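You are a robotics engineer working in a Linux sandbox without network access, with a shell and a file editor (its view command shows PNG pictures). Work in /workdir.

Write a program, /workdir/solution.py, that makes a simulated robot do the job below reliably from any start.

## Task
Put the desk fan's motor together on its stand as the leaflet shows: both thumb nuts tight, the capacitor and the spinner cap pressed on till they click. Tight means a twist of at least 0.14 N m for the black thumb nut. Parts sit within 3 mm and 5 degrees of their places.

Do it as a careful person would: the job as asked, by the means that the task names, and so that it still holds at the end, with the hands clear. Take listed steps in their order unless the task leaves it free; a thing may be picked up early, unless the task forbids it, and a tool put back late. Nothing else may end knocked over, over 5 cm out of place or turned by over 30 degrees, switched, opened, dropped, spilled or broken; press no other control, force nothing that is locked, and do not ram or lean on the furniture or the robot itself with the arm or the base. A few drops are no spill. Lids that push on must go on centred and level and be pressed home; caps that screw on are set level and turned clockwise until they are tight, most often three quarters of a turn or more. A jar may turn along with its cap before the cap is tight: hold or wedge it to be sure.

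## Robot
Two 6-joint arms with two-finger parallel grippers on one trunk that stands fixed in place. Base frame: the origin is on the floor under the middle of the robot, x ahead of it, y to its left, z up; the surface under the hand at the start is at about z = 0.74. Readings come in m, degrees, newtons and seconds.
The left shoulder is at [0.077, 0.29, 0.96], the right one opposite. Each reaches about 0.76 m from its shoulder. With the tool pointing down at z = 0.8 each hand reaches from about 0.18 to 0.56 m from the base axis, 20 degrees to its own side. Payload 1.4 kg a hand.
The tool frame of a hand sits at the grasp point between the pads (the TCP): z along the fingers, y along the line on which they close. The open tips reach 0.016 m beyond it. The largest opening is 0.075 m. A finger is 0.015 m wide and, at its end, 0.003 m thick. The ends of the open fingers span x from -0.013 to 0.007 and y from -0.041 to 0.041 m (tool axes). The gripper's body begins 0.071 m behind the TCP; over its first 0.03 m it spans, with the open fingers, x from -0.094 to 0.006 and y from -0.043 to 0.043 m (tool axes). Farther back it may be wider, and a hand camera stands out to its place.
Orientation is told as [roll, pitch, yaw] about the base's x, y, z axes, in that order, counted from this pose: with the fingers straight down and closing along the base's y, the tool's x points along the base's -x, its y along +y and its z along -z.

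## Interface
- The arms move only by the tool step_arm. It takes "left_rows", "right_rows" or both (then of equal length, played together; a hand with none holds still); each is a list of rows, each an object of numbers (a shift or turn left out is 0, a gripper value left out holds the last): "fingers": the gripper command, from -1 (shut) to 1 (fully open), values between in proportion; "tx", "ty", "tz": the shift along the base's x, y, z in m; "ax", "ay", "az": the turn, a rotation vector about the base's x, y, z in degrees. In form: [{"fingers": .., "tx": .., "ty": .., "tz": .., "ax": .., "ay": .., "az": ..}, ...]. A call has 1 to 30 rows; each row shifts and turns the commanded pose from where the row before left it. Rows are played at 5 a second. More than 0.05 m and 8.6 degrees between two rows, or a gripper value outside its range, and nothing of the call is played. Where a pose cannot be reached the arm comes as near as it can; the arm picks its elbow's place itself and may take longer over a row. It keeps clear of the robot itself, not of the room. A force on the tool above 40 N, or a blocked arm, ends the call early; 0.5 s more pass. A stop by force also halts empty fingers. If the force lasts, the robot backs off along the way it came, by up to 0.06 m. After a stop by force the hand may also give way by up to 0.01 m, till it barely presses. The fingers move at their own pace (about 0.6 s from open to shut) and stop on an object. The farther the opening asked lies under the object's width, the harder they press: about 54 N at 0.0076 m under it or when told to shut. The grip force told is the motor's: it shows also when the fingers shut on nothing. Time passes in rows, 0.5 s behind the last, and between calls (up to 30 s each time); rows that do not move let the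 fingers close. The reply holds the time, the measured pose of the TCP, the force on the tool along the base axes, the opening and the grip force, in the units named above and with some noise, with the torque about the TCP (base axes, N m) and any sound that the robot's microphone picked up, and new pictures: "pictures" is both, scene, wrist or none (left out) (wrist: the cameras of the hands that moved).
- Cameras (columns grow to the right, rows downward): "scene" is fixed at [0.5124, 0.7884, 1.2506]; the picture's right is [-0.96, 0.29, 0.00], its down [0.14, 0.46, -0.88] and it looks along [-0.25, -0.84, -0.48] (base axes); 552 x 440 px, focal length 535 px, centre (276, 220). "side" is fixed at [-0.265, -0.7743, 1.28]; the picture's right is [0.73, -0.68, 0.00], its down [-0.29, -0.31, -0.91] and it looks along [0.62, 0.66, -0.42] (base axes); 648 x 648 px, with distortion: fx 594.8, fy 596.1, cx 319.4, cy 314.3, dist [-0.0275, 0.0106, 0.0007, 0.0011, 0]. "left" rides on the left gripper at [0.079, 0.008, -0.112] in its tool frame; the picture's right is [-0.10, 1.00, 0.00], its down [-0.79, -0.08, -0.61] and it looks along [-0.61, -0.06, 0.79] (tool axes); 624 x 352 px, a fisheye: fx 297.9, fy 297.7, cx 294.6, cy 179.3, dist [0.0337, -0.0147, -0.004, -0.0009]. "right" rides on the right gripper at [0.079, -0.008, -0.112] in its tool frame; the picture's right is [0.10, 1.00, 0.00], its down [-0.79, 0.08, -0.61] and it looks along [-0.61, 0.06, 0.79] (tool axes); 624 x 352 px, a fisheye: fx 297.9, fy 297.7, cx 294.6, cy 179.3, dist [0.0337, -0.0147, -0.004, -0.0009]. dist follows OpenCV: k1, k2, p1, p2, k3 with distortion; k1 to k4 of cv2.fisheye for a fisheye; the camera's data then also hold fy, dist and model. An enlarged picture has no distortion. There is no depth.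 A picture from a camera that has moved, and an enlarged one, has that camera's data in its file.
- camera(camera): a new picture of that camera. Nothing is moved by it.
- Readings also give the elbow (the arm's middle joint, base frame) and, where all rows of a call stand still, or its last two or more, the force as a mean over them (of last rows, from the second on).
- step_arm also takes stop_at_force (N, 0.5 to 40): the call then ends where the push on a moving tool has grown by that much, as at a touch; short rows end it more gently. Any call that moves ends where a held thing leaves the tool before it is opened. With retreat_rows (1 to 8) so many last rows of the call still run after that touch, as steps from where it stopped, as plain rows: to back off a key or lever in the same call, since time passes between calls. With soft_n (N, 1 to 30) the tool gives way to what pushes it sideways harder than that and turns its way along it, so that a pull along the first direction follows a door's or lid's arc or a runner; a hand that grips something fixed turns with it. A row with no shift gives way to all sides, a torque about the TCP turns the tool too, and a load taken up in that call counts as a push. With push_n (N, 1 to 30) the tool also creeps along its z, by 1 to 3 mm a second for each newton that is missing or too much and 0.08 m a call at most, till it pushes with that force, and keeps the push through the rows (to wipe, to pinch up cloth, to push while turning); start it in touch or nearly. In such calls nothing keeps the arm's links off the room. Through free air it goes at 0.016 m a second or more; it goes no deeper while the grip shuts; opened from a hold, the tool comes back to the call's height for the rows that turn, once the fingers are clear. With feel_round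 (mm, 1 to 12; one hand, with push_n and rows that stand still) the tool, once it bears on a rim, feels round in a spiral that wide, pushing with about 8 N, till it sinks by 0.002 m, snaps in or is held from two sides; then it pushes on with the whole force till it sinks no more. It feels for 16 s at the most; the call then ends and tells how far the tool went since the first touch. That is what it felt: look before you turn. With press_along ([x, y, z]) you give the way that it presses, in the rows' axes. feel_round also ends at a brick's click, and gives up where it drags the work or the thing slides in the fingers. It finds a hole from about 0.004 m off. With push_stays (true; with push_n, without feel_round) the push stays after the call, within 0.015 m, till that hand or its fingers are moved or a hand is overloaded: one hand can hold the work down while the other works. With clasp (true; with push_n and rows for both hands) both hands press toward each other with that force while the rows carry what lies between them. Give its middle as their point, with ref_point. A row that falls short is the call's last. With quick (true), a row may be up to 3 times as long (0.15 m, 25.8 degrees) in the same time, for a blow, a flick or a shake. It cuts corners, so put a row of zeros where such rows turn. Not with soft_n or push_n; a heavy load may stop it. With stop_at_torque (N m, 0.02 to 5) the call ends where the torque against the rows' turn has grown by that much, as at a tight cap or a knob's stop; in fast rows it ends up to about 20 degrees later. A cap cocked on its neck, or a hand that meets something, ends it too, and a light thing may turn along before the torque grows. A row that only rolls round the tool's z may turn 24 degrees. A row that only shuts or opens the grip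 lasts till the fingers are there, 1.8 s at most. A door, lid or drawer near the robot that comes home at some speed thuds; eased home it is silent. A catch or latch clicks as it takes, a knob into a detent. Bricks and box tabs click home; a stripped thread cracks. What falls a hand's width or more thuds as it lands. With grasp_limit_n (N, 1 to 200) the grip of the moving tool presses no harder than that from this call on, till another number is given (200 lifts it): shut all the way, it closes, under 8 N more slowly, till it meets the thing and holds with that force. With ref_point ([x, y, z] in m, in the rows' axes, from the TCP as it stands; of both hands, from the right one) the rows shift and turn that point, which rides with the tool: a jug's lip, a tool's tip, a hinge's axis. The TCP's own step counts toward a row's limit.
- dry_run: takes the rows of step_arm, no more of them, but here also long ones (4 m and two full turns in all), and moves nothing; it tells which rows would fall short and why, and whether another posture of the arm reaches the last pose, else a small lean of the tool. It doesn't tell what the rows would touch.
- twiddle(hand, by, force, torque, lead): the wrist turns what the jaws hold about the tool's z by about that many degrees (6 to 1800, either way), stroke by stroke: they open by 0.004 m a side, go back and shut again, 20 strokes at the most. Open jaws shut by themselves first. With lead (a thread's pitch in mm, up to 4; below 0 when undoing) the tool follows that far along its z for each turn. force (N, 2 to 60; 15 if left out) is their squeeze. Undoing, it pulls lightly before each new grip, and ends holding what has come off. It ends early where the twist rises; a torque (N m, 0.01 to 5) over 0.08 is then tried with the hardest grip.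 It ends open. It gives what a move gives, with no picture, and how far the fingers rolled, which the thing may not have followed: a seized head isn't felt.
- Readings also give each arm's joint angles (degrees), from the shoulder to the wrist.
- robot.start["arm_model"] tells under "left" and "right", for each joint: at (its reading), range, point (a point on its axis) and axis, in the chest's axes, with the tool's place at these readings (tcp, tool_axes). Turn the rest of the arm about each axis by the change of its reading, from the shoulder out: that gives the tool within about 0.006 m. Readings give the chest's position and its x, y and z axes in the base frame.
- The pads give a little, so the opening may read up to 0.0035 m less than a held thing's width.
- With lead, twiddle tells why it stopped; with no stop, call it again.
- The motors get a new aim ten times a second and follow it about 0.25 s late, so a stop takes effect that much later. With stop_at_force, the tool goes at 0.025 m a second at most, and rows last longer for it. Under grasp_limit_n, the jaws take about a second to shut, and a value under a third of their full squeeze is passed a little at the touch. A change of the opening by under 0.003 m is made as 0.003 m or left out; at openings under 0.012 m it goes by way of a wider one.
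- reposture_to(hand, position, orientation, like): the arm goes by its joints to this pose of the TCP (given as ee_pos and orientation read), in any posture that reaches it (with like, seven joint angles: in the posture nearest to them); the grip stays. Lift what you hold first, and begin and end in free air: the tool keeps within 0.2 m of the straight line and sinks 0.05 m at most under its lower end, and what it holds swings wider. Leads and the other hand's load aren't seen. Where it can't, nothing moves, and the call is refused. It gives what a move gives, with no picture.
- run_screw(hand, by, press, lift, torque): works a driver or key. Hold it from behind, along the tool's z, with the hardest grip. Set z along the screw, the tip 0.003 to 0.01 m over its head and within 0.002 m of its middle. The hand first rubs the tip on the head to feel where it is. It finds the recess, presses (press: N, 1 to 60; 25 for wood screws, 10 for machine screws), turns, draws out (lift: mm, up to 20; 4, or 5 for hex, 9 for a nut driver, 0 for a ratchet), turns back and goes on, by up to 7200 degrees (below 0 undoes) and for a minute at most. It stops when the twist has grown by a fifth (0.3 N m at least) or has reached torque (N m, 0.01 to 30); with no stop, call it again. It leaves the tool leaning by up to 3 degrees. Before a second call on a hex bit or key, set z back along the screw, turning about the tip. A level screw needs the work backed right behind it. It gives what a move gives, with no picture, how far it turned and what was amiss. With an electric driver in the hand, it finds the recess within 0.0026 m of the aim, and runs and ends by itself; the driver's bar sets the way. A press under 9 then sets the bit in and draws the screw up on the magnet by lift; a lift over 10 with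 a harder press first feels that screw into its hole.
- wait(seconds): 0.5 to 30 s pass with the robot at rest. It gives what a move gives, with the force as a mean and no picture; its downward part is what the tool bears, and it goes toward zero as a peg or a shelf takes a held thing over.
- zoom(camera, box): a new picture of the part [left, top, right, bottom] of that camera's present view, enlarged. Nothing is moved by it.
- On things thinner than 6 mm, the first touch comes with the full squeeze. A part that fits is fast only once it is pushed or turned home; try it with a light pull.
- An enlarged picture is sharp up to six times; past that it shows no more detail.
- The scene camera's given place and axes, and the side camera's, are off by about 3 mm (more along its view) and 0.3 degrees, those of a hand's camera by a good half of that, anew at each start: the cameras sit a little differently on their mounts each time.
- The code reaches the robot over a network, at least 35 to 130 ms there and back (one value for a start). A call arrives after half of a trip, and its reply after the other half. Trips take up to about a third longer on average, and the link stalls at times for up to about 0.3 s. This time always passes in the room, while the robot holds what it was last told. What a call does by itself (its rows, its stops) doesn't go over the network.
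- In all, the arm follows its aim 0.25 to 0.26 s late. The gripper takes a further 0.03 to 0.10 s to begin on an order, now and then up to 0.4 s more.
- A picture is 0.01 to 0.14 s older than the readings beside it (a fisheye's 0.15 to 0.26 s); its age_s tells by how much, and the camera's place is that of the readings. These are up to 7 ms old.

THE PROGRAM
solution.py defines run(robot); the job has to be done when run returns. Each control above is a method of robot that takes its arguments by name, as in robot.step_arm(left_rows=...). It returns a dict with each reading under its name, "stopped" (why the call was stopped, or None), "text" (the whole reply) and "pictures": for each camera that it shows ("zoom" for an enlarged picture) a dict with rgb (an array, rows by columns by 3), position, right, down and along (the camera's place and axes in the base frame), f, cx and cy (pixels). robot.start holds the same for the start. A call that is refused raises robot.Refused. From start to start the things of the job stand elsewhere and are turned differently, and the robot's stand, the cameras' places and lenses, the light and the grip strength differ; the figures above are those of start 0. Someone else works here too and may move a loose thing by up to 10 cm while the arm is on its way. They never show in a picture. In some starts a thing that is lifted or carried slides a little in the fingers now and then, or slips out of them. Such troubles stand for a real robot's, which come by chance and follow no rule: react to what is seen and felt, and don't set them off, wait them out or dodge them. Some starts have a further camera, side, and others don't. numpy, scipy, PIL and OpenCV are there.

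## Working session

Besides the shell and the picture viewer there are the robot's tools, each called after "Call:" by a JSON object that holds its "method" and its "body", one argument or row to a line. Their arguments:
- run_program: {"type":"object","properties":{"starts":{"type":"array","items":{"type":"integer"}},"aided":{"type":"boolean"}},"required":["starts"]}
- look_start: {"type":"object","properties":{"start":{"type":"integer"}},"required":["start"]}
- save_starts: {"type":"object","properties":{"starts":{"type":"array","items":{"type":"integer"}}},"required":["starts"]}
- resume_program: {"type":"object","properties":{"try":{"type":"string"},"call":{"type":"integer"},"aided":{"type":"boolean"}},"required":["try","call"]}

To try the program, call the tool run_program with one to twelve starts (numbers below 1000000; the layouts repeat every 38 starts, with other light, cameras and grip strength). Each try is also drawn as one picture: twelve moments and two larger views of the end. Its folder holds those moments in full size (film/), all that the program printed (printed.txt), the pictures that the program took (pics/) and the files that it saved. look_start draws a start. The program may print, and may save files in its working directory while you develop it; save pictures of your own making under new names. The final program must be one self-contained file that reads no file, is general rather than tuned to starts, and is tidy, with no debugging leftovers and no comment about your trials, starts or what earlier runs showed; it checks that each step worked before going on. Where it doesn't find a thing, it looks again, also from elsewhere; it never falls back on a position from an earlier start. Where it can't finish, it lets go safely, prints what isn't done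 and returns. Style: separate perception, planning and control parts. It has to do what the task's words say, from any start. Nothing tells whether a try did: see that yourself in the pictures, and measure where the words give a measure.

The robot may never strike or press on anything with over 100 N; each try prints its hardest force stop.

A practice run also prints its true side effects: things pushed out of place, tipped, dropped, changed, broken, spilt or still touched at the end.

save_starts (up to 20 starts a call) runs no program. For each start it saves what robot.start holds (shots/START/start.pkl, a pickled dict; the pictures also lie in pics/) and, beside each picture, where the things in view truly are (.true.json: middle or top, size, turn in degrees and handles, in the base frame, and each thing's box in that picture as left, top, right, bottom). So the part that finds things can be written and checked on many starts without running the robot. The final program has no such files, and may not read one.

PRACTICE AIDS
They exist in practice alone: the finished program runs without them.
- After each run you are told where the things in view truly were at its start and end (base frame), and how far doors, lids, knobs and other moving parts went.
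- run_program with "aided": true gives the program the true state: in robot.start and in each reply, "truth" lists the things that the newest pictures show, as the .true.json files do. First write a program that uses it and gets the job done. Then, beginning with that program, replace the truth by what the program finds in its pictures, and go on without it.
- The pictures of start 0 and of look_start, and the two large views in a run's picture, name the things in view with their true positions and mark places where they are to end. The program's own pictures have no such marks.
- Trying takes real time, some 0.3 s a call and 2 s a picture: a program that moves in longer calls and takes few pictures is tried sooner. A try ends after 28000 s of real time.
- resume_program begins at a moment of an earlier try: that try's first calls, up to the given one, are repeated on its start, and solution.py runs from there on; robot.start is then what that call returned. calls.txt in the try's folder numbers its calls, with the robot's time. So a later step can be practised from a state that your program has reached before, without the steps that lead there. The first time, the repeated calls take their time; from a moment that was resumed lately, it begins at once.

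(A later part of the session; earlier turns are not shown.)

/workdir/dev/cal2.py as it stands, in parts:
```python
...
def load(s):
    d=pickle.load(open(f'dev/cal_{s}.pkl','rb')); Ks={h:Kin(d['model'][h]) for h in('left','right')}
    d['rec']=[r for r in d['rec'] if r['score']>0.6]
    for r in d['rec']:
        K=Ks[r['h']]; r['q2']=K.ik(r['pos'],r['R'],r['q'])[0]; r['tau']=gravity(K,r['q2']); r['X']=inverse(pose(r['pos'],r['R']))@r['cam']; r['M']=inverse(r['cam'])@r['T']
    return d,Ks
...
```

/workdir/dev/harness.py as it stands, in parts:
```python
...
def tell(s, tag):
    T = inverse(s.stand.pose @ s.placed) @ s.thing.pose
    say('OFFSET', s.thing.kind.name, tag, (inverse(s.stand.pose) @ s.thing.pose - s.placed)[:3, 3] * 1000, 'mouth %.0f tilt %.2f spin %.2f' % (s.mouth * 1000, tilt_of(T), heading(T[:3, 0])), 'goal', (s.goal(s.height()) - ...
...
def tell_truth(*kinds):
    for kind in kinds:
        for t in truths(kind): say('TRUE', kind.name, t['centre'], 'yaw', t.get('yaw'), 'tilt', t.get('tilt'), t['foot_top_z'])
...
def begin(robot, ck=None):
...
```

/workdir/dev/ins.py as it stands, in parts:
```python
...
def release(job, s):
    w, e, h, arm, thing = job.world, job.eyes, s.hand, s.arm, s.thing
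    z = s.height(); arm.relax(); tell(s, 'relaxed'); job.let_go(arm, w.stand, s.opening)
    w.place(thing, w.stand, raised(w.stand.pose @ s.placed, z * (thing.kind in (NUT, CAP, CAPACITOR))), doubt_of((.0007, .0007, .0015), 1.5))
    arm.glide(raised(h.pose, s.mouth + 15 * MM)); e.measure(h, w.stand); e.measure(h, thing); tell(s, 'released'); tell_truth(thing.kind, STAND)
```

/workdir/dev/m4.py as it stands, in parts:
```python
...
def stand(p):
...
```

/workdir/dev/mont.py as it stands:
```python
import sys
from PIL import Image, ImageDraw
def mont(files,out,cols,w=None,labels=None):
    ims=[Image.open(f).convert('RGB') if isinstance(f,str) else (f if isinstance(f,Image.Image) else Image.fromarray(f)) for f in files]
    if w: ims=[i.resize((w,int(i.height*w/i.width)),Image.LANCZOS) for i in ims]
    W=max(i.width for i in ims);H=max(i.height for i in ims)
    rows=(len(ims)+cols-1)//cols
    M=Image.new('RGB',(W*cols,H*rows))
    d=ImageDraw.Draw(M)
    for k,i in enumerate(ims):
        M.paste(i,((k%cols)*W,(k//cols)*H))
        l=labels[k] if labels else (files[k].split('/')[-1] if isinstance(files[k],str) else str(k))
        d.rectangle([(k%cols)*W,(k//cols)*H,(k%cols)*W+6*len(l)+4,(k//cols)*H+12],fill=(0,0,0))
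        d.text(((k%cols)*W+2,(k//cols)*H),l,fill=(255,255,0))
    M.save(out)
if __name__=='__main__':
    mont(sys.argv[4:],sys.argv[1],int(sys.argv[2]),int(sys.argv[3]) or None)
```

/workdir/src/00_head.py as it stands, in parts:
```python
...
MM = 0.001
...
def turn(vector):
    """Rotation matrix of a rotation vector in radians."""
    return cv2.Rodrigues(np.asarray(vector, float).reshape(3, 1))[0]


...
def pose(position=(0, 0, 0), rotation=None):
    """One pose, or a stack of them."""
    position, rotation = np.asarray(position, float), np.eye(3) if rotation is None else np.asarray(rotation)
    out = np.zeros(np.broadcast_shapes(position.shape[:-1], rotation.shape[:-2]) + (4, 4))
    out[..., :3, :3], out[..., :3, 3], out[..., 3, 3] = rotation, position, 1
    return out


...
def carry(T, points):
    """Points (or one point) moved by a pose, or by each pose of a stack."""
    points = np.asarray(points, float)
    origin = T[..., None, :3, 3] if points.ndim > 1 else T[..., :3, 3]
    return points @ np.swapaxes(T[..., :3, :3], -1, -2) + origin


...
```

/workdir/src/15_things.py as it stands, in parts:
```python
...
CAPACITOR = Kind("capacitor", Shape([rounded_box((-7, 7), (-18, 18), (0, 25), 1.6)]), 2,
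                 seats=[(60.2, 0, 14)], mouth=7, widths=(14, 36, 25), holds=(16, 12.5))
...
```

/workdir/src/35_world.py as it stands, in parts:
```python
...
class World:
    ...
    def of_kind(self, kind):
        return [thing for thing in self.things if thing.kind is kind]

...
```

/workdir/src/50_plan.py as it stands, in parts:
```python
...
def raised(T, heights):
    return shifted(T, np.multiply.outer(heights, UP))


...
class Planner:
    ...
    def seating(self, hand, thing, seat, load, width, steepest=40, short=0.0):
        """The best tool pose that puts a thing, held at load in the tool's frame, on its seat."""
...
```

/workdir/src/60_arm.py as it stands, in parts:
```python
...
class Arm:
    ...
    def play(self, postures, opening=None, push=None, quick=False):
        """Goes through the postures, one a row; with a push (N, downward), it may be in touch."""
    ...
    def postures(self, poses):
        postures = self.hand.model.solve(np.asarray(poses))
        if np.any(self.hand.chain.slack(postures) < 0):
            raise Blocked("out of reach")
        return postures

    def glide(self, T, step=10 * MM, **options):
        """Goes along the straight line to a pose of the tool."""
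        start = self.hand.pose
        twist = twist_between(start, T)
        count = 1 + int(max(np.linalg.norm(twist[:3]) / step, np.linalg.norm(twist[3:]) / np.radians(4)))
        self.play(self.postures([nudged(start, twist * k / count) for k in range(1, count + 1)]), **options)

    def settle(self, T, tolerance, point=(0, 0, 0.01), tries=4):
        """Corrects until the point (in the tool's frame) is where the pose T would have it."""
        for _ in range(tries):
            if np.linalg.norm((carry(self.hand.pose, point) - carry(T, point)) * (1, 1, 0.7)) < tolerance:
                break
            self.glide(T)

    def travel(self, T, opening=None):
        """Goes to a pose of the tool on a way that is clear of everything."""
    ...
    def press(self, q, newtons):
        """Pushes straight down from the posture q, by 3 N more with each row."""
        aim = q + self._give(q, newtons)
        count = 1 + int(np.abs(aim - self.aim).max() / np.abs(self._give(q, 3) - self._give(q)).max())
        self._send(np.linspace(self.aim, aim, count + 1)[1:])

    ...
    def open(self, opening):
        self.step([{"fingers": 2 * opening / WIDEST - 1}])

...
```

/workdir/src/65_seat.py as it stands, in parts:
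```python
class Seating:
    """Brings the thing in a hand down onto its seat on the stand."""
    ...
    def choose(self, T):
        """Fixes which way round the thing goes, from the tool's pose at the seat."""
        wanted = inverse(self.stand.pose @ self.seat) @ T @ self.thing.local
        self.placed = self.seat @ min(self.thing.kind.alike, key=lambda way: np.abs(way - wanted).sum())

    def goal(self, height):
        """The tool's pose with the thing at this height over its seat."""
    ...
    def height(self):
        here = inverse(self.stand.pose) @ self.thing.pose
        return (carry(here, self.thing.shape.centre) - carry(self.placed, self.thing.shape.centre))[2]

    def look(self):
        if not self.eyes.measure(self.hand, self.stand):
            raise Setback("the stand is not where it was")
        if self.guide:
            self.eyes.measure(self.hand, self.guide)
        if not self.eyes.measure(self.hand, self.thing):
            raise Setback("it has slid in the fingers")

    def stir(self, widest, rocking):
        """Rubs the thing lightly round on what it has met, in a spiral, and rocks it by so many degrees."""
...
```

```bash
cd /workdir; cat src/65_seat.py src/70_job.py dev/harness.py dev/ins.py dev/x3.py mk.sh
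```

```text
class Seating:
    """Brings the thing in a hand down onto its seat on the stand."""

    def __init__(self, arm, eyes, seat, guide):
        """The guide is the part, if any, into which or onto which the thing goes first."""
        self.arm, self.eyes, self.seat, self.guide = arm, eyes, seat, guide
        self.hand, self.thing, self.stand = arm.hand, arm.hand.load, eyes.world.stand
        self.mouth = self.thing.kind.mouth
        self.placed = None

    def choose(self, T):
        """Fixes which way round the thing goes, from the tool's pose at the seat."""
        wanted = inverse(self.stand.pose @ self.seat) @ T @ self.thing.local
        self.placed = self.seat @ min(self.thing.kind.alike, key=lambda way: np.abs(way - wanted).sum())

    def goal(self, height):
        """The tool's pose with the thing at this height over its seat."""
        T = raised(self.placed, height)
        if self.guide:
            origin, axis = self.guide.local[:3, 3], self.guide.local[:3, 2]
            level = carry(self.guide.local, self.guide.shape.hull)[:, 2].max()
            aside = (origin + axis * (level - origin[2]) / axis[2]) * (1, 1, 0)
            T = shifted(T, aside * np.clip(2 * height / self.mouth - 0.5, 0, 1))
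        return self.stand.pose @ T @ inverse(self.thing.local)

    def height(self):
        here = inverse(self.stand.pose) @ self.thing.pose
        return (carry(here, self.thing.shape.centre) - carry(self.placed, self.thing.shape.centre))[2]

    def look(self):
        if not self.eyes.measure(self.hand, self.stand):
            raise Setback("the stand is not where it was")
        if self.guide:
            self.eyes.measure(self.hand, self.guide)
        if not self.eyes.measure(self.hand, self.thing):
            raise Setback("it has slid in the fingers")

    def stir(self, widest, rocking):
        """Rubs the thing lightly round on what it has met, in a spiral, and rocks it by so many degrees."""
        height, steps = self.height() - 0.5 * MM, np.arange(27)
        T, pivot = self.goal(height), carry(self.stand.pose @ raised(self.placed, height), self.thing.shape.centre * UP)
        spiral = np.linspace(0.2, 1, 27) * widest * np.exp(1j * (0.8 * steps + self.eyes.random.uniform(0, 7)))
        cone = np.radians(rocking) * np.minimum(np.minimum(steps + 1, 26 - steps) / 3, 1) * np.exp(0.55j * steps)
        poses = [pose(pivot + (a.real, a.imag, 0), turn((b.real, b.imag, 0))) @ pose(-pivot) @ T
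                 for a, b in zip(spiral, cone)]
        self.arm.play(self.arm.postures([*poses, raised(T, -1.5 * MM)]), push=0.9)

    def sink(self, low):
        """Lowers the thing to a height over its seat; tells whether it got there."""
        while self.height() > low + 2 * MM:
            before = self.height()
            target = max(min(before - (4 if before > self.mouth - 4 * MM else 14) * MM, self.mouth - 2.5 * MM), low - MM)
            self.arm.glide(self.goal(target), 6 * MM, push=1.0)
            if self.height() > target + 2 * MM + 0.25 * (before - target - 5 * MM) and self.height() > low + 2 * MM:
                before = self.height()
                self.stir(*((4.4 * MM, 0) if before > self.mouth - 4 * MM else (1.5 * MM, 4)))
                if self.height() > before - 1.5 * MM:
                    return False
        return True

    def lower(self, low=0.0):
        arm = self.arm
        arm.travel(self.goal(self.mouth + 14 * MM))
        for attempt in range(8):
            if attempt % 2 == 0:
                self.look()
            arm.glide(self.goal(self.mouth + 3 * MM), 6 * MM)
            arm.settle(self.goal(self.mouth + 3 * MM), 1.1 * MM, self.thing.local[:3, 3], 3)
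            if self.sink(low):
                return
            arm.glide(self.goal(self.mouth + 5 * MM), 6 * MM, push=0.0)
        raise Setback("it does not go in")
# ======================================================================================
# The job
# ======================================================================================

class Job:
    def __init__(self, robot):
        self.robot = robot
        self.world = World(robot.start)
        self.eyes = Eyes(robot, self.world)
        self.planner = Planner(self.world)
        self.arms = [Arm(robot, hand, self.planner) for hand in self.world.hands]
        self.parked = set()

    def use(self, arm):
        """Gets the other arm out of the way."""
        self.parked.discard(arm)
        for other in set(self.arms) - self.parked - {arm}:
            side = np.sign(other.hand.base[1])
            other.travel(pose((0.27, 0.44 * side, 0.97), tool_rotation(20 * side)))
            self.parked.add(other)

    def rest_flat(self, thing):
        """Takes in that a thing stands flat on the table or a board, if it looks so."""
        T = thing.pose
        levels = [level for level in (TABLE, BOARD_TOP) if abs(T[2, 3] - level) < 3.5 * MM]
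        if levels and tilt_of(T) < 3:
            flat = pose((*T[:2, 3], levels[0]), swing(T[:3, 2], UP) @ T[:3, :3])
            self.world.observe(thing, ROOM, flat, np.linalg.inv(doubt_of((1, 1, 0.3 * MM), 0.2, 1000)))

    def take(self, arm, thing, onward, newtons):
        hand = arm.hand
        for _ in range(3):
            grasp = self.planner.picks(hand, thing, onward)
            if grasp is None:
                raise Setback("no grasp")
            hold = inverse(thing.pose) @ grasp.pose
            arm.travel(backed_off(grasp.pose, APPROACH), grasp.opening)
            if not self.eyes.measure(hand, thing):
                raise Setback("not there")
            self.rest_flat(thing)
            change = twist_between(grasp.pose, thing.pose @ hold)
            if np.linalg.norm(change[:3]) < 4 * MM and np.linalg.norm(change[3:]) < np.radians(3):
                break
        T = thing.pose @ hold; grasp.seen = grasp.pose @ inverse(hold)
        arm.glide(backed_off(T, 0.6 * APPROACH))
        arm.glide(T, 6 * MM)
        arm.settle(T, 0.8 * MM)
        arm.shut(newtons)
        if not grasp.width - 5 * MM < hand.gap < grasp.width + 2 * MM:
            raise Setback("missed")
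        T, pad = thing.pose, carry(hand.pose, (0, 0, 10 * MM))
        across = hand.pose[:3, 1]
        T = pose(pad, swing(T[:3, :3] @ hold[:3, 1], across)) @ pose(-pad) @ T
        T = shifted(T, across * ((pad - carry(T, thing.shape.centre * UP)) @ across))
        self.world.place(thing, hand, T, doubt_of((1.2 * MM, 0.5 * MM, 1.0 * MM), (1.5, 3), 1.5, hand.pose[:3, :3]))
        hand.load = thing
        return grasp

    def let_go(self, arm, parent, opening):
        hand, thing = arm.hand, arm.hand.load
        T = thing.pose
        arm.open(opening)
        hand.load = None
        self.world.place(thing, parent, T, doubt_of(1.0 * MM, 1.5))


# ---------------- development harness ----------------
import os, pickle, time, traceback, sys
np.set_printoptions(precision=2, suppress=True, linewidth=220)
SC = np.r_[[1000] * 3, [57.3] * 3]
NAMES = {STAND: 'blue motor stand', SMALL_BOARD: 'small fan parts board', LARGE_BOARD: 'large fan parts board', BUSH: 'bronze bush', STATOR: 'wound stator', ROTOR: 'rotor with its shaft', COLLAR: 'red fibre collar', SHELL: 'front motor shell', NUT: 'black thumb nut', CAPACITOR: 'yellow run capacitor', BLADE: 'teal fan blade', CAP: 'white spinner cap'}
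class Dev:
    n = 0; pics = 0; log = None; t0 = time.time(); truth = []; sim = 0
def say(*a):
    if Dev.log is None: Dev.log = open('dev.txt', 'w')
    print('[%d %.0f]' % (Dev.n, Dev.sim), *a, file=Dev.log, flush=True)
class Logged:
    def __init__(s, robot): s._r = robot; s.start = robot.start; s.Refused = robot.Refused; Dev.truth = robot.start.get('truth', [])
    def __getattr__(s, name):
        def call(**kw):
            Dev.n += 1
            rep = getattr(s._r, name)(**kw)
            if rep.get('truth'): Dev.truth = rep['truth']
            if 'time_s' in rep:
                Dev.sim = rep['time_s']
                h = 'left' if 'left_rows' in kw or kw.get('hand') == 'left' else 'right'
                std = ('time_s', 'left_', 'right_', 'chest', 'left joints', 'right joints', 'truth')
                ex = [l[:260] for l in rep['text'].split('\n') if l and not l.startswith(std)]
                rows = kw.get(h + '_rows', [])
                say('  ', name[:4], h[0], len(rows), {k: v for k, v in kw.items() if 'rows' not in k} or '', np.round(np.array(rep[h + '_ee_pos']) * 1000, 1), 'F', rep[h + '_force'], 'M', rep[h + '_moment'], 'g %.1f' % (rep[h + '_finger_gap'] * 1000), rep['stopped'] or '', ex or '')
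            return rep
        return call
def overlay(pic, shape, T, others, name, k=1):
    im = pic.rgb.copy(); o = Outline(pic, shape, T, others, most=1500)
    if len(o.index):
        for u, q in zip(o.pixels, o.support()):
            cv2.circle(im, tuple(int(x) for x in u * 16), 9, (0, 255, 0) if q > 0.4 else (255, 0, 255), -1, cv2.LINE_AA, 4)
    Dev.pics += 1; os.makedirs('ov', exist_ok=True)
    cv2.putText(im, '%d %s' % (Dev.n, name), (4, 18), 0, 0.6, (255, 255, 0), 2)
    cv2.imwrite('ov/%03d_%03d.jpg' % (Dev.n, Dev.pics), im[..., ::-1])
_match = Eyes.match
def match(self, picture, thing):
    t = time.process_time(); fit = _match(self, picture, thing)
    say('match', thing.kind.name, 'score %.2f share %.2f' % (fit.score, fit.share), 'inn', twist_between(thing.pose, fit.pose) * SC, 'sd', np.sqrt(np.diag(self.world.doubt(thing, picture.hand))) * SC, 't %.1f' % (time.process_time() - t))
    overlay(picture, thing.shape, fit.pose, self.world.bodies(thing), '%s %.2f' % (thing.kind.name, fit.score))
    return fit
Eyes.match = match
_identify = Eyes.identify
def identify(self, picture, thing, *a, **k):
    t = time.process_time(); fits = _identify(self, picture, thing, *a, **k)
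    say('identify', thing.kind.name, [('%.2f' % f.score, round(tilt_of(f.pose))) for f in fits], 't %.1f' % (time.process_time() - t))
    if fits: overlay(picture, thing.shape, fits[0].pose, self.world.bodies(thing), 'id %s %.2f' % (thing.kind.name, fits[0].score))
    return fits
Eyes.identify = identify
_glide = Arm.glide
def glide(self, T, *a, **k):
    e0 = twist_between(self.hand.pose, T); q0 = self.hand.q; ok = _glide(self, T, *a, **k)
    say('     glide', e0[:3] * 1000, '->', twist_between(T, self.hand.pose) * SC, 'lag', np.degrees(self.aim - self.hand.q), k.get('push', ''))
    return ok
Arm.glide = glide
def tell(s, tag):
    T = inverse(s.stand.pose @ s.placed) @ s.thing.pose
    say('OFFSET', s.thing.kind.name, tag, (inverse(s.stand.pose) @ s.thing.pose - s.placed)[:3, 3] * 1000, 'mouth %.0f tilt %.2f spin %.2f' % (s.mouth * 1000, tilt_of(T), heading(T[:3, 0])), 'goal', (s.goal(s.height()) - s.hand.pose)[:2, 3] * 1000)
def _told(name):
    f = getattr(Seating, name)
    def g(self, *a, **k):
        if name != 'look': tell(self, 'before ' + name)
        r = f(self, *a, **k); tell(self, 'after ' + name); return r
    setattr(Seating, name, g)
for n_ in ('look', 'stir', 'sink'): _told(n_)
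def truths(kind): return [t for t in Dev.truth if t['name'] == NAMES[kind]]
def tell_truth(*kinds):
    for kind in kinds:
        for t in truths(kind): say('TRUE', kind.name, t['centre'], 'yaw', t.get('yaw'), 'tilt', t.get('tilt'), t['foot_top_z'])
def snapshot(job, name):
    w = job.world; items = [ROOM] + w.hands + w.things
    d = dict(n=Dev.n, P=w.covariance, parked=[a in job.parked for a in job.arms], fixtures=[(s.corners, T) for s, T in w.fixtures[1:]], extra=getattr(job, 'extra', None),
             start={k: v for k, v in Dev.start.items()},
             hands=[dict(errors=h.model.errors, trail=h.model.trail, mount=h.mount, q=h.q, gap=h.gap, qs=h.q_when_seen, load=h.load and items.index(h.load), aim=a.aim, ad=a.aim_doubt, st=a.sticking) for h, a in zip(w.hands, job.arms)],
             things=[(items.index(t.parent), t.local) for t in w.things])
    pickle.dump(d, open('ck_%s.pkl' % name, 'wb')); say('CHECKPOINT', name, 'call', Dev.n)
def begin(robot, ck=None):
    robot = Logged(robot)
    if ck is None:
        Dev.start = robot.start; return Job(robot)
    d = pickle.load(open(ck, 'rb')); Dev.start = robot.start = d['start']; Dev.n = d['n']; job = Job(robot); w = job.world; items = [ROOM] + w.hands + w.things
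    w.covariance = d['P']; job.parked = {a for a, p in zip(job.arms, d['parked']) if p}; job.extra = d['extra']
    w.fixtures[1:] = [(Shape([Solid(c / MM, weight=0, spacing=10)], 10 * MM), T) for c, T in d['fixtures']]
    for h, a, x in zip(w.hands, job.arms, d['hands']):
        h.model.errors, h.model.trail, h.mount, h.q, h.gap, h.q_when_seen, a.aim = x['errors'], x['trail'], x['mount'], x['q'], x['gap'], x['qs'], x['aim']
        a.aim_doubt, a.sticking = x['ad'], x['st']
        h.load = x['load'] and items[x['load']]
    for t, (p, local) in zip(w.things, d['things']): t.parent, t.local = items[p], local
    return job
def aided_survey(job):
    w, e = job.world, job.eyes
    for kind in NAMES:
        for th, t in zip(w.of_kind(kind), truths(kind)):
            R = yawed(t.get('yaw', 0) + (90 if 'board' in kind.name else 0)); T = pose(np.array(t['centre']) - R @ kind.shape.centre, R); flat = 'board' in kind.name or kind is STAND
            if flat: T[2, 3] = TABLE
            w.place(th, ROOM, T, doubt_of((.004, .004, .0001), .02, 2) if flat else doubt_of(.003, 8, 5))
    x = w.boards[0].pose[0, 3]
    w.fixtures.append((Shape([Solid([(x * 1000 + a, y, z) for a, z in ((165, 740), (165, 860), (330, 1020), (450, 1020), (450, 740)) for y in (-500, 500)], weight=0, spacing=10)], 10 * MM), np.eye(4)))
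    for arm in job.arms:
        h = arm.hand; old = h.mount; f = e.calibrate(e.wide(h)); say('mount', f.score, twist_between(old, h.mount) * SC)
    for arm in job.arms[::-1]:
        h = arm.hand; side = np.sign(h.base[1]); job.use(arm)
        for yaw, lean, at in ((-25, -5, (0.30, 0.12, 0.96)), (30, 5, (0.36, 0.2, 0.94))):
            arm.travel(pose((at[0] + (x - 0.36) / 2, at[1] * side, at[2]), tool_rotation(yaw * side, lean)))
            p = e.wide(h)
            for th in (w.stand, w.boards[int(side < 0)]): e.measure(h, th, p)
            e.measure(h, w.stand)
def aided_identify(job, arm, thing):
    h = arm.hand; c = thing.centre; out = unit((c - h.base) * (1, 1, 0)); job.use(arm)
    T = pose(c - 0.03 * out + UP * 0.11, tool_rotation(heading(out), 10))
    for back in sorted(np.arange(-0.1, 0.2, 0.01), key=abs):
        if np.isfinite(job.planner.strain(h, shifted(T, -back * out))): break
    arm.travel(shifted(T, -back * out))
    p = job.eyes.zoom(h, [c], thing.shape.radius + 8 * MM); f = job.eyes.identify(p, thing, c, 6 * MM)[0]
    job.world.place(thing, ROOM, f.pose, doubt_of(10 * MM, 20)); job.eyes.accept(p, thing, f); job.rest_flat(thing)
    say('identified', thing.kind.name, thing.centre * 1000, tilt_of(thing.pose)); tell_truth(thing.kind)
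def guarded(body):
    def run(robot):
        try: body(robot)
        except Exception: say(traceback.format_exc()); print(traceback.format_exc()[-900:])
        print('calls', Dev.n, 'sim', Dev.sim, 'real %.0f cpu %.0f' % (time.time() - Dev.t0, time.process_time()))
    return run
def fetch(job, arm, thing, seat, newtons=50, short=0.0, steepest=40, guide=None):
    w, e, P, h = job.world, job.eyes, job.planner, arm.hand
    for k in range(3):
        t = min(truths(thing.kind), key=lambda t: np.linalg.norm(t['centre'] - thing.centre), default=None)
        if t: w.place(thing, ROOM, pose(np.array(t['centre']) - thing.shape.centre), doubt_of(.003, 8, 5))
        aided_identify(job, arm, thing)
        if thing.kind is NUT and thing.pose[2, 2] < 0: w.place(thing, ROOM, thing.pose @ NUT.flip, doubt_of(.001, 2))
        try: g = job.take(arm, thing, lambda load, width: P.seating(h, thing, seat, load, width, steepest, short), newtons); break
        except Setback as x:
            say('SETBACK', x); arm.open(0.05); arm.glide(raised(h.pose, 0.08)); e.wide(h)
    say('grasp', thing.kind.name, g.cost, steepness(g.pose), thing.local[:3, 3] * 1000)
    r = P.seating(h, thing, seat, inverse(g.pose) @ g.seen, g.width, steepest + 3, short)
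    arm.glide(raised(h.pose, 40 * MM)); e.measure(h, thing)
    r = P.seating(h, thing, seat, thing.local, g.width, steepest + 3, short) or r
    s = Seating(arm, e, seat, guide); s.choose(r.pose); s.opening = r.opening
    return s
def release(job, s):
    w, e, h, arm, thing = job.world, job.eyes, s.hand, s.arm, s.thing
    z = s.height(); arm.relax(); tell(s, 'relaxed'); job.let_go(arm, w.stand, s.opening)
    w.place(thing, w.stand, raised(w.stand.pose @ s.placed, z * (thing.kind in (NUT, CAP, CAPACITOR))), doubt_of((.0007, .0007, .0015), 1.5))
    arm.glide(raised(h.pose, s.mouth + 15 * MM)); e.measure(h, w.stand); e.measure(h, thing); tell(s, 'released'); tell_truth(thing.kind, STAND)
exec(open('/workdir/dev/ins.py').read())
@guarded
def run(robot):
    job = begin(robot, '/workdir/runs/025_start0/ck_held.pkl'); w, e, P = job.world, job.eyes, job.planner; L, R = job.arms; one = lambda k: w.of_kind(k)[0]
    th = one(CAPACITOR); h = L.hand; r = P.seating(h, th, CAPACITOR.seats[0], th.local, 0.036); s = Seating(L, e, CAPACITOR.seats[0], None); s.choose(r.pose); s.opening = r.opening
    L.travel(s.goal(0.02)); s.look(); L.glide(s.goal(0.010), 6 * MM); L.settle(s.goal(0.010), 0.5 * MM, th.local[:3, 3], 4); L.glide(s.goal(0.0045), 6 * MM, push=1.0); tell(s, 'peck'); tell_truth(CAPACITOR)
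    s.look(); tell_truth(CAPACITOR); job.robot.camera(camera='scene')
    q = L.postures(s.goal(s.height()))
    for n in (3, 6, 9, 12, 16, 20):
        L.press(q, n); tell(s, 'press %d' % n); tell_truth(s.thing.kind)
        if 'heard' in L.text: break
    s.look(); release(job, s)
#!/bin/bash
cd /workdir; rm -f solution.py
for f in src/*.py; do cat $f >> solution.py; printf '\n\n' >> solution.py; done
if [ -n "$1" ]; then cat dev/harness.py dev/$1.py >> solution.py; else truncate -s -2 solution.py; fi
python3 -m py_compile solution.py && rm -rf __pycache__ && wc -l solution.py
```

```bash
cd /workdir; ls runs/026_start0 runs/026_start0/ov runs/026_start0/pics; cut -c1-260 runs/026_start0/dev.txt | grep -v glide | head -70; python3 - <<'E'
import json
for f in ['/workdir/shots/0/pics/000_scene.true.json']:
    d=json.load(open(f))
    for t in (d if isinstance(d,list) else d.get('things',d)):
        if 'capac' in str(t) or 'stand' in str(t): print(t)
E
```

```text
runs/026_start0:
calls.txt
dev.txt
film
film.png
ov
pics
printed.txt
solution.py

runs/026_start0/ov:
029_001.jpg
030_002.jpg
037_003.jpg
038_004.jpg
046_005.jpg

runs/026_start0/pics:
035_zoom.json
035_zoom.png
038_zoom.json
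038_zoom.png
039_zoom.json
039_zoom.png
047_zoom.json
047_zoom.png
048_zoom.json
048_zoom.png
049_scene.json
049_scene.png
057_zoom.json
057_zoom.png
[28 59]    step l 26  [416.8  12.5 808.5] F [0.1, -0.4, 1.6] M [0.01, -0.02, -0.03] g 34.9  
[29 59] match stand score 0.80 share 0.79 inn [ 0.58  0.38  1.03 -0.13 -0.18  0.04] sd [1.73 1.37 1.41 0.28 0.29 0.19] t 1.4
[30 59] match capacitor score 0.85 share 0.83 inn [-0.06 -0.16  0.21 -0.1  -0.22 -0.21] sd [0.17 0.3  0.5  0.3  0.32 0.29] t 0.3
[30 59] OFFSET capacitor after look [-0.87 -1.09 22.48] mouth 7 tilt 0.20 spin -0.18 goal [-0.79  1.15]
[31 63]    step l 4  [415.9  14.6 794.8] F [-0.4, 0.5, 0.6] M [0.0, 0.04, -0.02] g 34.9  
[32 64]    step l 2  [417.4  13.2 797.2] F [2.5, -1.4, -1.9] M [0.03, -0.04, 0.02] g 34.9  
[33 65]    step l 2  [417.   13.  796.2] F [1.0, -1.5, 0.0] M [0.07, -0.02, 0.02] g 34.9  
[34 66]    step l 2  [414.6  15.7 794.3] F [0.1, -1.4, 0.0] M [-0.01, -0.01, -0.02] g 34.9  
[35 67]    step l 2  [417.1  13.3 796.1] F [-2.5, 0.9, -0.5] M [0.0, -0.02, -0.02] g 34.9  
[36 68]    step l 2  [416.3  13.8 792.4] F [0.9, -0.7, 4.1] M [0.14, 0.02, -0.02] g 34.9  
[36 68] OFFSET capacitor peck [-0.27 -0.    6.55] mouth 7 tilt 0.13 spin -0.12 goal [0.03 0.25]
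[36 68] TRUE capacitor [0.418, 0.028, 0.774] yaw 69.0 tilt 1 [0.761, 0.786]
[37 68] match stand score 0.79 share 0.75 inn [-0.07 -0.44 -0.1  -0.09 -0.07  0.01] sd [0.46 0.4  0.38 0.12 0.13 0.12] t 0.4
[38 68] match capacitor score 0.87 share 0.83 inn [-0.09 -0.08  0.01 -0.15  0.17  0.03] sd [0.13 0.23 0.38 0.21 0.23 0.2 ] t 0.3
[38 68] OFFSET capacitor after look [ 0.74 -0.09  6.86] mouth 7 tilt 0.25 spin -0.18 goal [-0.44 -0.72]
[38 68] TRUE capacitor [0.418, 0.028, 0.774] yaw 69.0 tilt 1 [0.761, 0.786]
[40 70]    step l 2  [416.1  14.5 792.6] F [0.1, -0.2, 2.8] M [0.07, -0.02, 0.02] g 34.9  
[40 70] OFFSET capacitor press 3 [1.42 0.26 6.91] mouth 7 tilt 0.30 spin -0.01 goal [-0.38 -1.37]
[40 70] TRUE capacitor [0.418, 0.028, 0.774] yaw 69.0 tilt 1 [0.761, 0.786]
[41 72]    step l 3  [414.9  14.5 791.5] F [-0.4, 0.6, 5.4] M [-0.04, 0.01, -0.01] g 34.9  
[41 72] OFFSET capacitor press 6 [1.36 1.39 5.9 ] mouth 7 tilt 0.54 spin -0.10 goal [ 0.65 -1.59]
[41 72] TRUE capacitor [0.418, 0.028, 0.774] yaw 69.0 tilt 1 [0.761, 0.786]
[42 73]    step l 3  [415.1  14.9 790.6] F [0.0, -0.7, 9.7] M [0.04, -0.11, -0.02] g 34.9  
[42 73] OFFSET capacitor press 9 [1.09 1.52 4.97] mouth 7 tilt 0.41 spin -0.17 goal [ 0.9  -1.44]
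[42 73] TRUE capacitor [0.418, 0.028, 0.774] yaw 69.0 tilt 1 [0.761, 0.786]
[43 74]    step l 2  [414.3  14.8 790. ] F [1.4, -2.2, 11.9] M [0.07, -0.08, 0.0] g 34.9  
[43 74] OFFSET capacitor press 12 [1.43 2.1  4.45] mouth 7 tilt 0.63 spin -0.10 goal [ 1.25 -1.89]
[43 74] TRUE capacitor [0.418, 0.028, 0.774] yaw 69.0 tilt 1 [0.761, 0.786]
[44 75]    step l 3  [414.   15.7 788.8] F [1.5, -2.1, 15.0] M [0.09, -0.15, -0.03] g 34.9  
[44 75] OFFSET capacitor press 16 [1.52 2.95 3.3 ] mouth 7 tilt 0.72 spin -0.18 goal [ 1.98 -2.25]
[44 75] TRUE capacitor [0.418, 0.028, 0.774] yaw 69.0 tilt 1 [0.761, 0.786]
[45 76]    step l 3  [413.3  15.5 787.9] F [-0.7, 0.2, 17.1] M [-0.01, -0.13, 0.0] g 34.9  
[45 76] OFFSET capacitor press 20 [1.85 3.37 2.45] mouth 7 tilt 0.89 spin -0.12 goal [ 2.25 -2.6 ]
[45 76] TRUE capacitor [0.418, 0.028, 0.773] yaw 69.0 tilt 1 [0.761, 0.786]
[46 76] match stand score 0.31 share 0.79 inn [-1.24  0.44 -0.95 -0.71  0.93 -0.07] sd [0.34 0.29 0.27 0.1  0.1  0.09] t 0.3
[46 76] Traceback (most recent call last):
  File "solution.py", line 1692, in run
    try: body(robot)
         ~~~~^^^^^^^
  File "solution.py", line 1707, in run
    s.look(); release(job, s)
    ~~~~~~^^
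  File "solution.py", line 1636, in g
    r = f(self, *a, **k); tell(self, 'after ' + name); return r
  File "solution.py", line 1464, in look
    raise Setback("the stand is not where it was")
<run_path>.Setback: the stand is not where it was

{'name': 'blue motor stand', 'centre': [0.4, -0.017, 0.783], 'size': [0.145, 0.11, 0.086], 'yaw': 69.0, 'tilt': 0, 'foot_top_z': [0.74, 0.826], 'box': [163, 203, 240, 280]}
{'name': 'yellow run capacitor', 'centre': [0.26, 0.189, 0.76], 'size': [0.014, 0.036, 0.025], 'yaw': -90.0, 'tilt': 0, 'foot_top_z': [0.748, 0.773], 'box': [307, 291, 333, 313]}
```

View /workdir/start0/pics/000_scene.png

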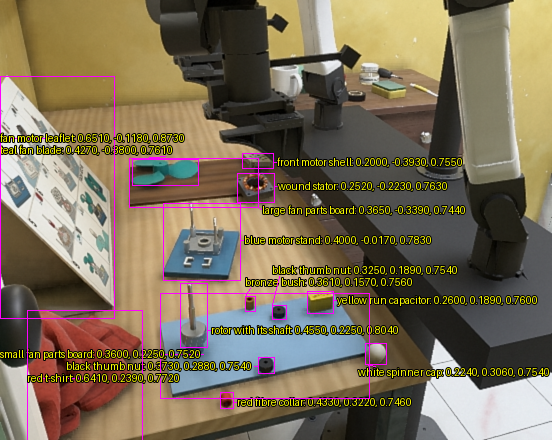

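```bash
cd /workdir; python3 dev/mont.py v/a.png 2 800 runs/026_start0/pics/035_zoom.png runs/026_start0/pics/038_zoom.png runs/026_start0/pics/047_zoom.png runs/026_start0/pics/048_zoom.png; python3 -c "
from PIL import Image
for n in ('035','038','047','048'): print(Image.open('runs/026_start0/pics/%s_zoom.png'%n).size)"
```

```text
(624, 624)
(624, 624)
(624, 624)
(624, 624)
```

View /workdir/v/a.png

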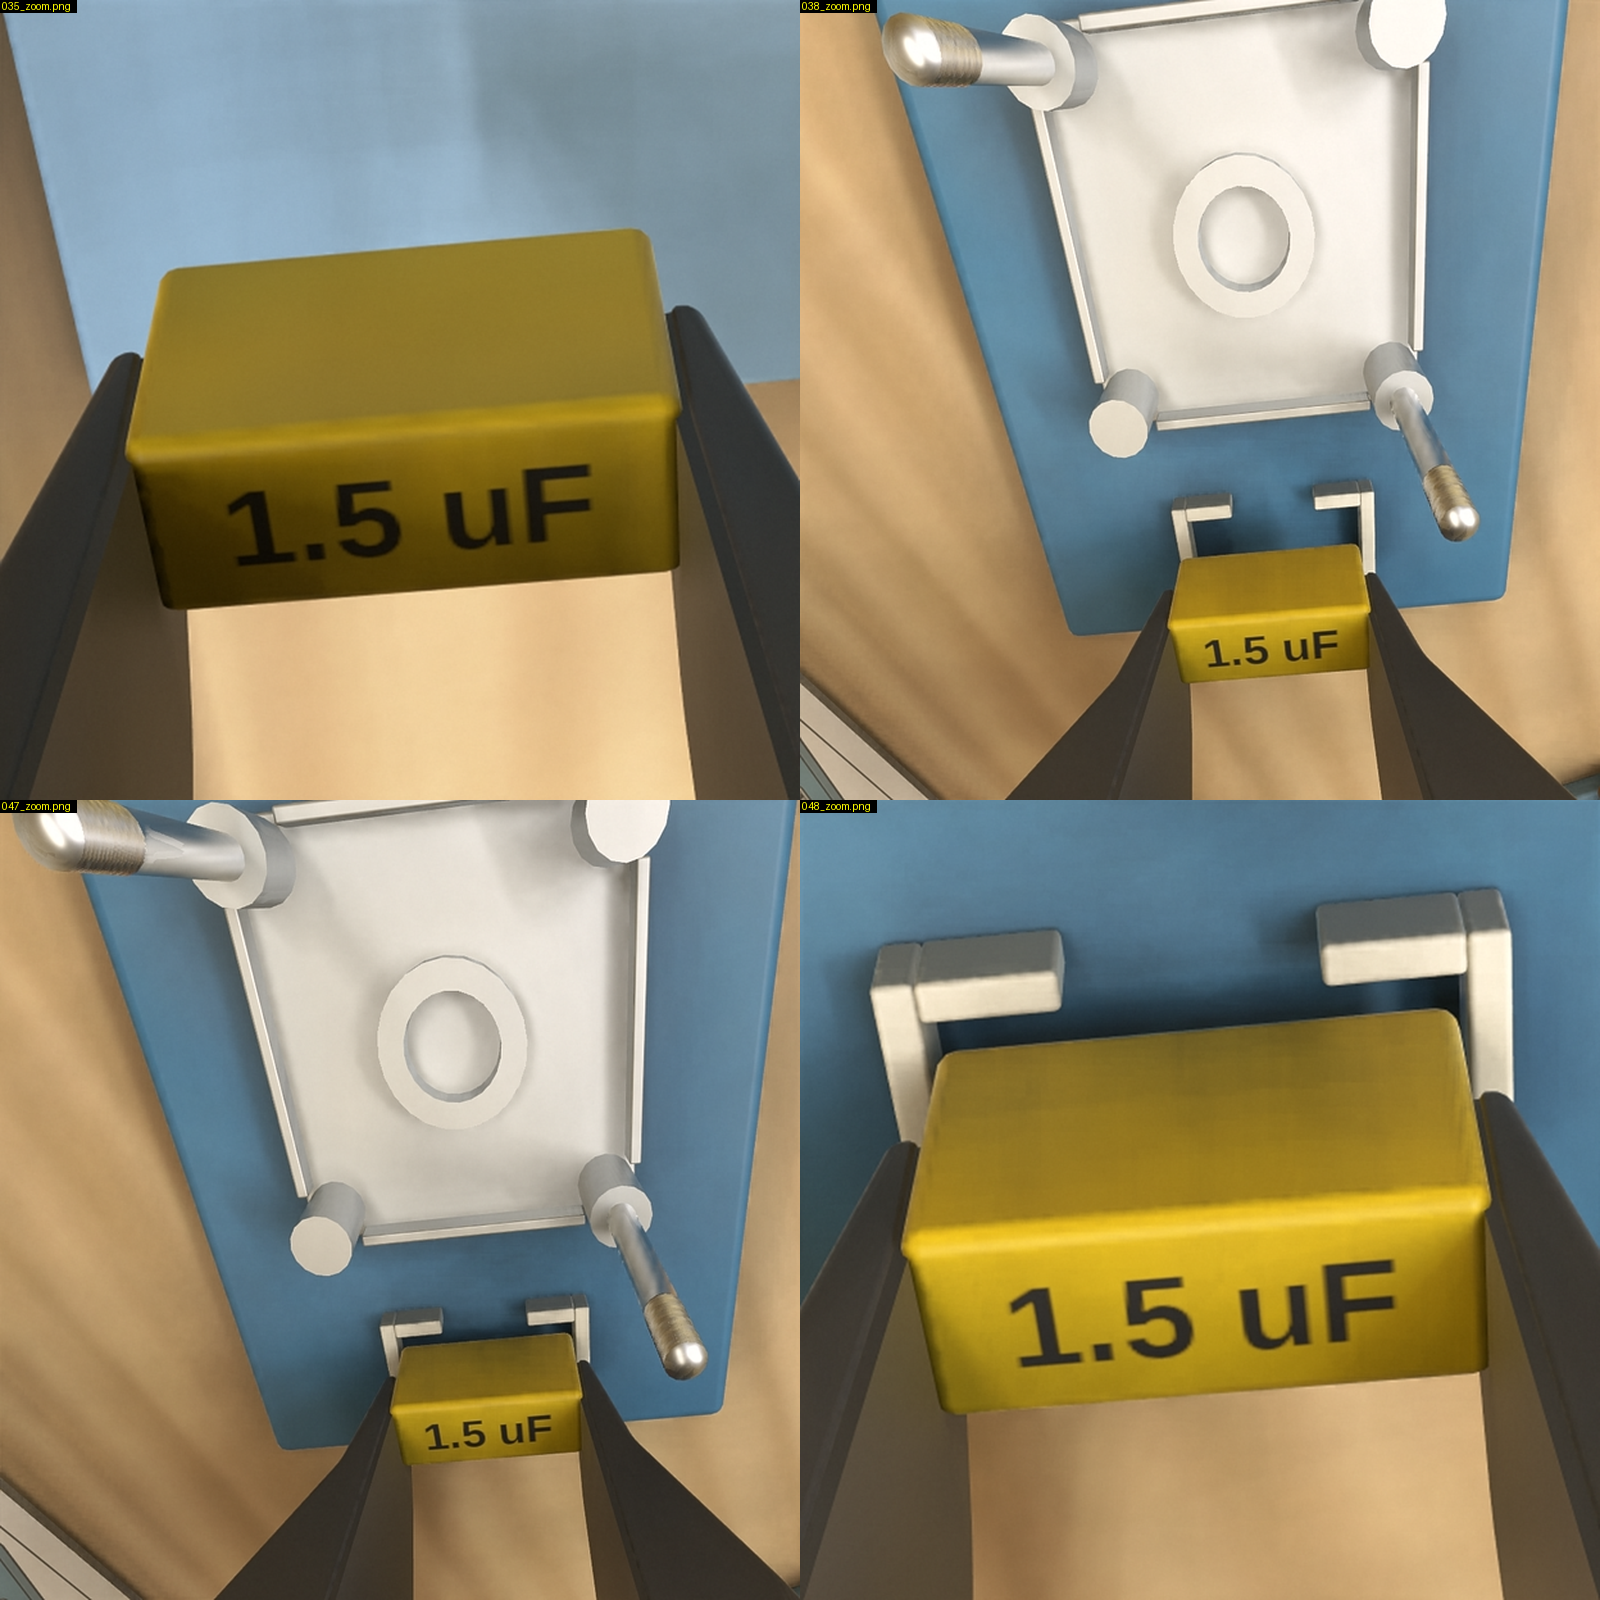

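```bash
cd /workdir; cat > dev/x3.py <<'E'
exec(open('/workdir/dev/ins.py').read())
def tipped(s, height, shift, ax, ay):
    T = s.goal(height); S = s.stand.pose; R = S[:3, :3]
    pivot = carry(S @ raised(s.placed, height), (0, 0, 0))
    return pose(pivot + R @ (np.array(shift) * MM), R @ turn(np.radians([ax, ay, 0])) @ R.T) @ pose(-pivot) @ T
@guarded
def run(robot):
    job = begin(robot, '/workdir/runs/025_start0/ck_held.pkl'); w, e, P = job.world, job.eyes, job.planner; L, R = job.arms; one = lambda k: w.of_kind(k)[0]
    th = one(CAPACITOR); h = L.hand; r = P.seating(h, th, CAPACITOR.seats[0], th.local, 0.036); s = Seating(L, e, CAPACITOR.seats[0], None); s.choose(r.pose); s.opening = r.opening
    L.travel(s.goal(0.02)); s.look()
    for k in range(8):
        L.glide(s.goal(0.013), 6 * MM, push=0.0); 
        if k % 2 == 0: s.look()
        if k % 2 == 0:
            # low corner at -x, -y
            L.glide(tipped(s, 0.013, (2, 2, 0), 5, -10), 4 * MM)
            L.settle(tipped(s, 0.013, (2, 2, 0), 5, -10), 1.0 * MM, th.local[:3, 3], 2); tell(s, 'over')
            way = [(9, (2, 2, 0), 5, -10), (7, (2, 2, 0), 5, -10), (6, (2, 2, 0), 5, -10), (6, (0, 0, 0), 5, -10), (6, (-2, -2, 0), 5, -10), (6, (-3, -3, 0), 5, -10), (5.5, (-3, -3, 0), 2.5, -10), (5, (-3, -2, 0), 0, -10), (5, (-3, -1, 0), 0, -7), (4, (-3, 0, 0), 0, -4), (3, (-2, 0, 0), 0, -2), (2, (-1, 0, 0), 0, 0), (1, (0, 0, 0), 0, 0)]
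            L.play(L.postures([tipped(s, z * MM, *a) for z, *a in way]), push=1.0); tell(s, 'RESULT tilt-in')
        else:
            L.settle(s.goal(0.010), 1.0 * MM, th.local[:3, 3], 2); L.glide(s.goal(0.0045), 6 * MM, push=1.0); tell(s, 'RESULT peck')
            s.stir(1.5 * MM, 4); tell(s, 'RESULT rock')
        L.glide(s.goal(-0.001), 3 * MM, push=1.5); tell(s, 'RESULT sunk'); tell_truth(CAPACITOR)
        if k >= 6 and s.height() < 3 * MM: break
    s.look(); job.robot.camera(camera='scene')
    q = L.postures(s.goal(s.height()))
    for n in (3, 6, 9, 12, 16, 20, 25):
        L.press(q, n); tell(s, 'press %d' % n); tell_truth(s.thing.kind)
        if 'heard' in L.text: break
    release(job, s)
E
./mk.sh x3
```

```text
1725 solution.py
```

Call:
{"method": "resume_program", "body": {
  "try": "025_start0",
  "call": 27,
  "aided": true
}}

```text
start 0: the program ran to its end; ended at 163 s after 68 calls; force stops 0; side effects: none; picture: runs/027_start0/film.png
truly, at the start (base frame, m): blue motor stand middle [0.4, -0.017, 0.783], turned 69.0 degrees; bronze bush middle [0.361, 0.157, 0.756], turned 90.0 degrees; wound stator middle [0.252, -0.223, 0.763], turned 100.0 degrees; rotor with its shaft middle [0.455, 0.225, 0.804], turned -90.0 degrees; red fibre collar middle [0.433, 0.322, 0.746], turned -2.0 degrees; front motor shell middle [0.2, -0.393, 0.755], turned -174.0 degrees; teal fan blade middle [0.427, -0.38, 0.761], turned 163.0 degrees; black thumb nut middle [0.373, 0.288, 0.754], turned 81.0 degrees; black thumb nut middle [0.325, 0.189, 0.754], turned -90.0 degrees; yellow run capacitor middle [0.26, 0.189, 0.76], turned -90.0 degrees; white spinner cap middle [0.224, 0.306, 0.754], turned 163.0 degrees; small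 fan parts board middle [0.36, 0.225, 0.752], turned -90.0 degrees; large fan parts board middle [0.365, -0.339, 0.744], turned -94.0 degrees; fan motor leaflet middle [0.651, -0.118, 0.873], turned -91.0 degrees; red t-shirt middle [0.641, 0.239, 0.772], its own corners (two of the hem, then the upper outer ends) [[0.637, 0.318, 0.741], [0.645, 0.246, 0.741], [0.543, 0.19, 0.741], [0.718, 0.294, 0.741]], the middle of its top edge [0.619, 0.155, 0.745], 20% lying open; steel test chassis middle [0.53, 0.1, 1.391], turned -90.0 degrees
truly, at the end (base frame, m): blue motor stand middle [0.4, -0.017, 0.783], turned 69.0 degrees; bronze bush middle [0.361, 0.157, 0.756], turned 90.0 degrees; wound stator middle [0.252, -0.223, 0.763], turned 100.0 degrees; rotor with its shaft middle [0.455, 0.225, 0.804], turned -90.0 degrees; red fibre collar middle [0.433, 0.322, 0.746], turned -2.0 degrees; front motor shell middle [0.2, -0.393, 0.755], turned -174.0 degrees; teal fan blade middle [0.427, -0.38, 0.761], turned 163.0 degrees; black thumb nut middle [0.373, 0.288, 0.754], turned 81.0 degrees; black thumb nut middle [0.325, 0.189, 0.754], turned -90.0 degrees; yellow run capacitor middle [0.418, 0.028, 0.766], turned 70.0 degrees; white spinner cap middle [0.224, 0.306, 0.754], turned 163.0 degrees; small fan parts board middle [0.36, 0.225, 0.752], turned -90.0 degrees; large fan parts board middle [0.365, -0.339, 0.744], turned -94.0 degrees; fan motor leaflet middle [0.651, -0.118, 0.873], turned -91.0 degrees; red t-shirt middle [0.641, 0.239, 0.772], its own corners (two of the hem, then the upper outer ends) [[0.637, 0.318, 0.741], [0.645, 0.246, 0.741], [0.543, 0.19, 0.741], [0.718, 0.294, 0.741]], the middle of its top edge [0.619, 0.155, 0.745], 20% lying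 open; mug middle [0.02, -0.71, 0.847], turned 110.0 degrees
calls 95 sim 161.9 real 212 cpu 14
```

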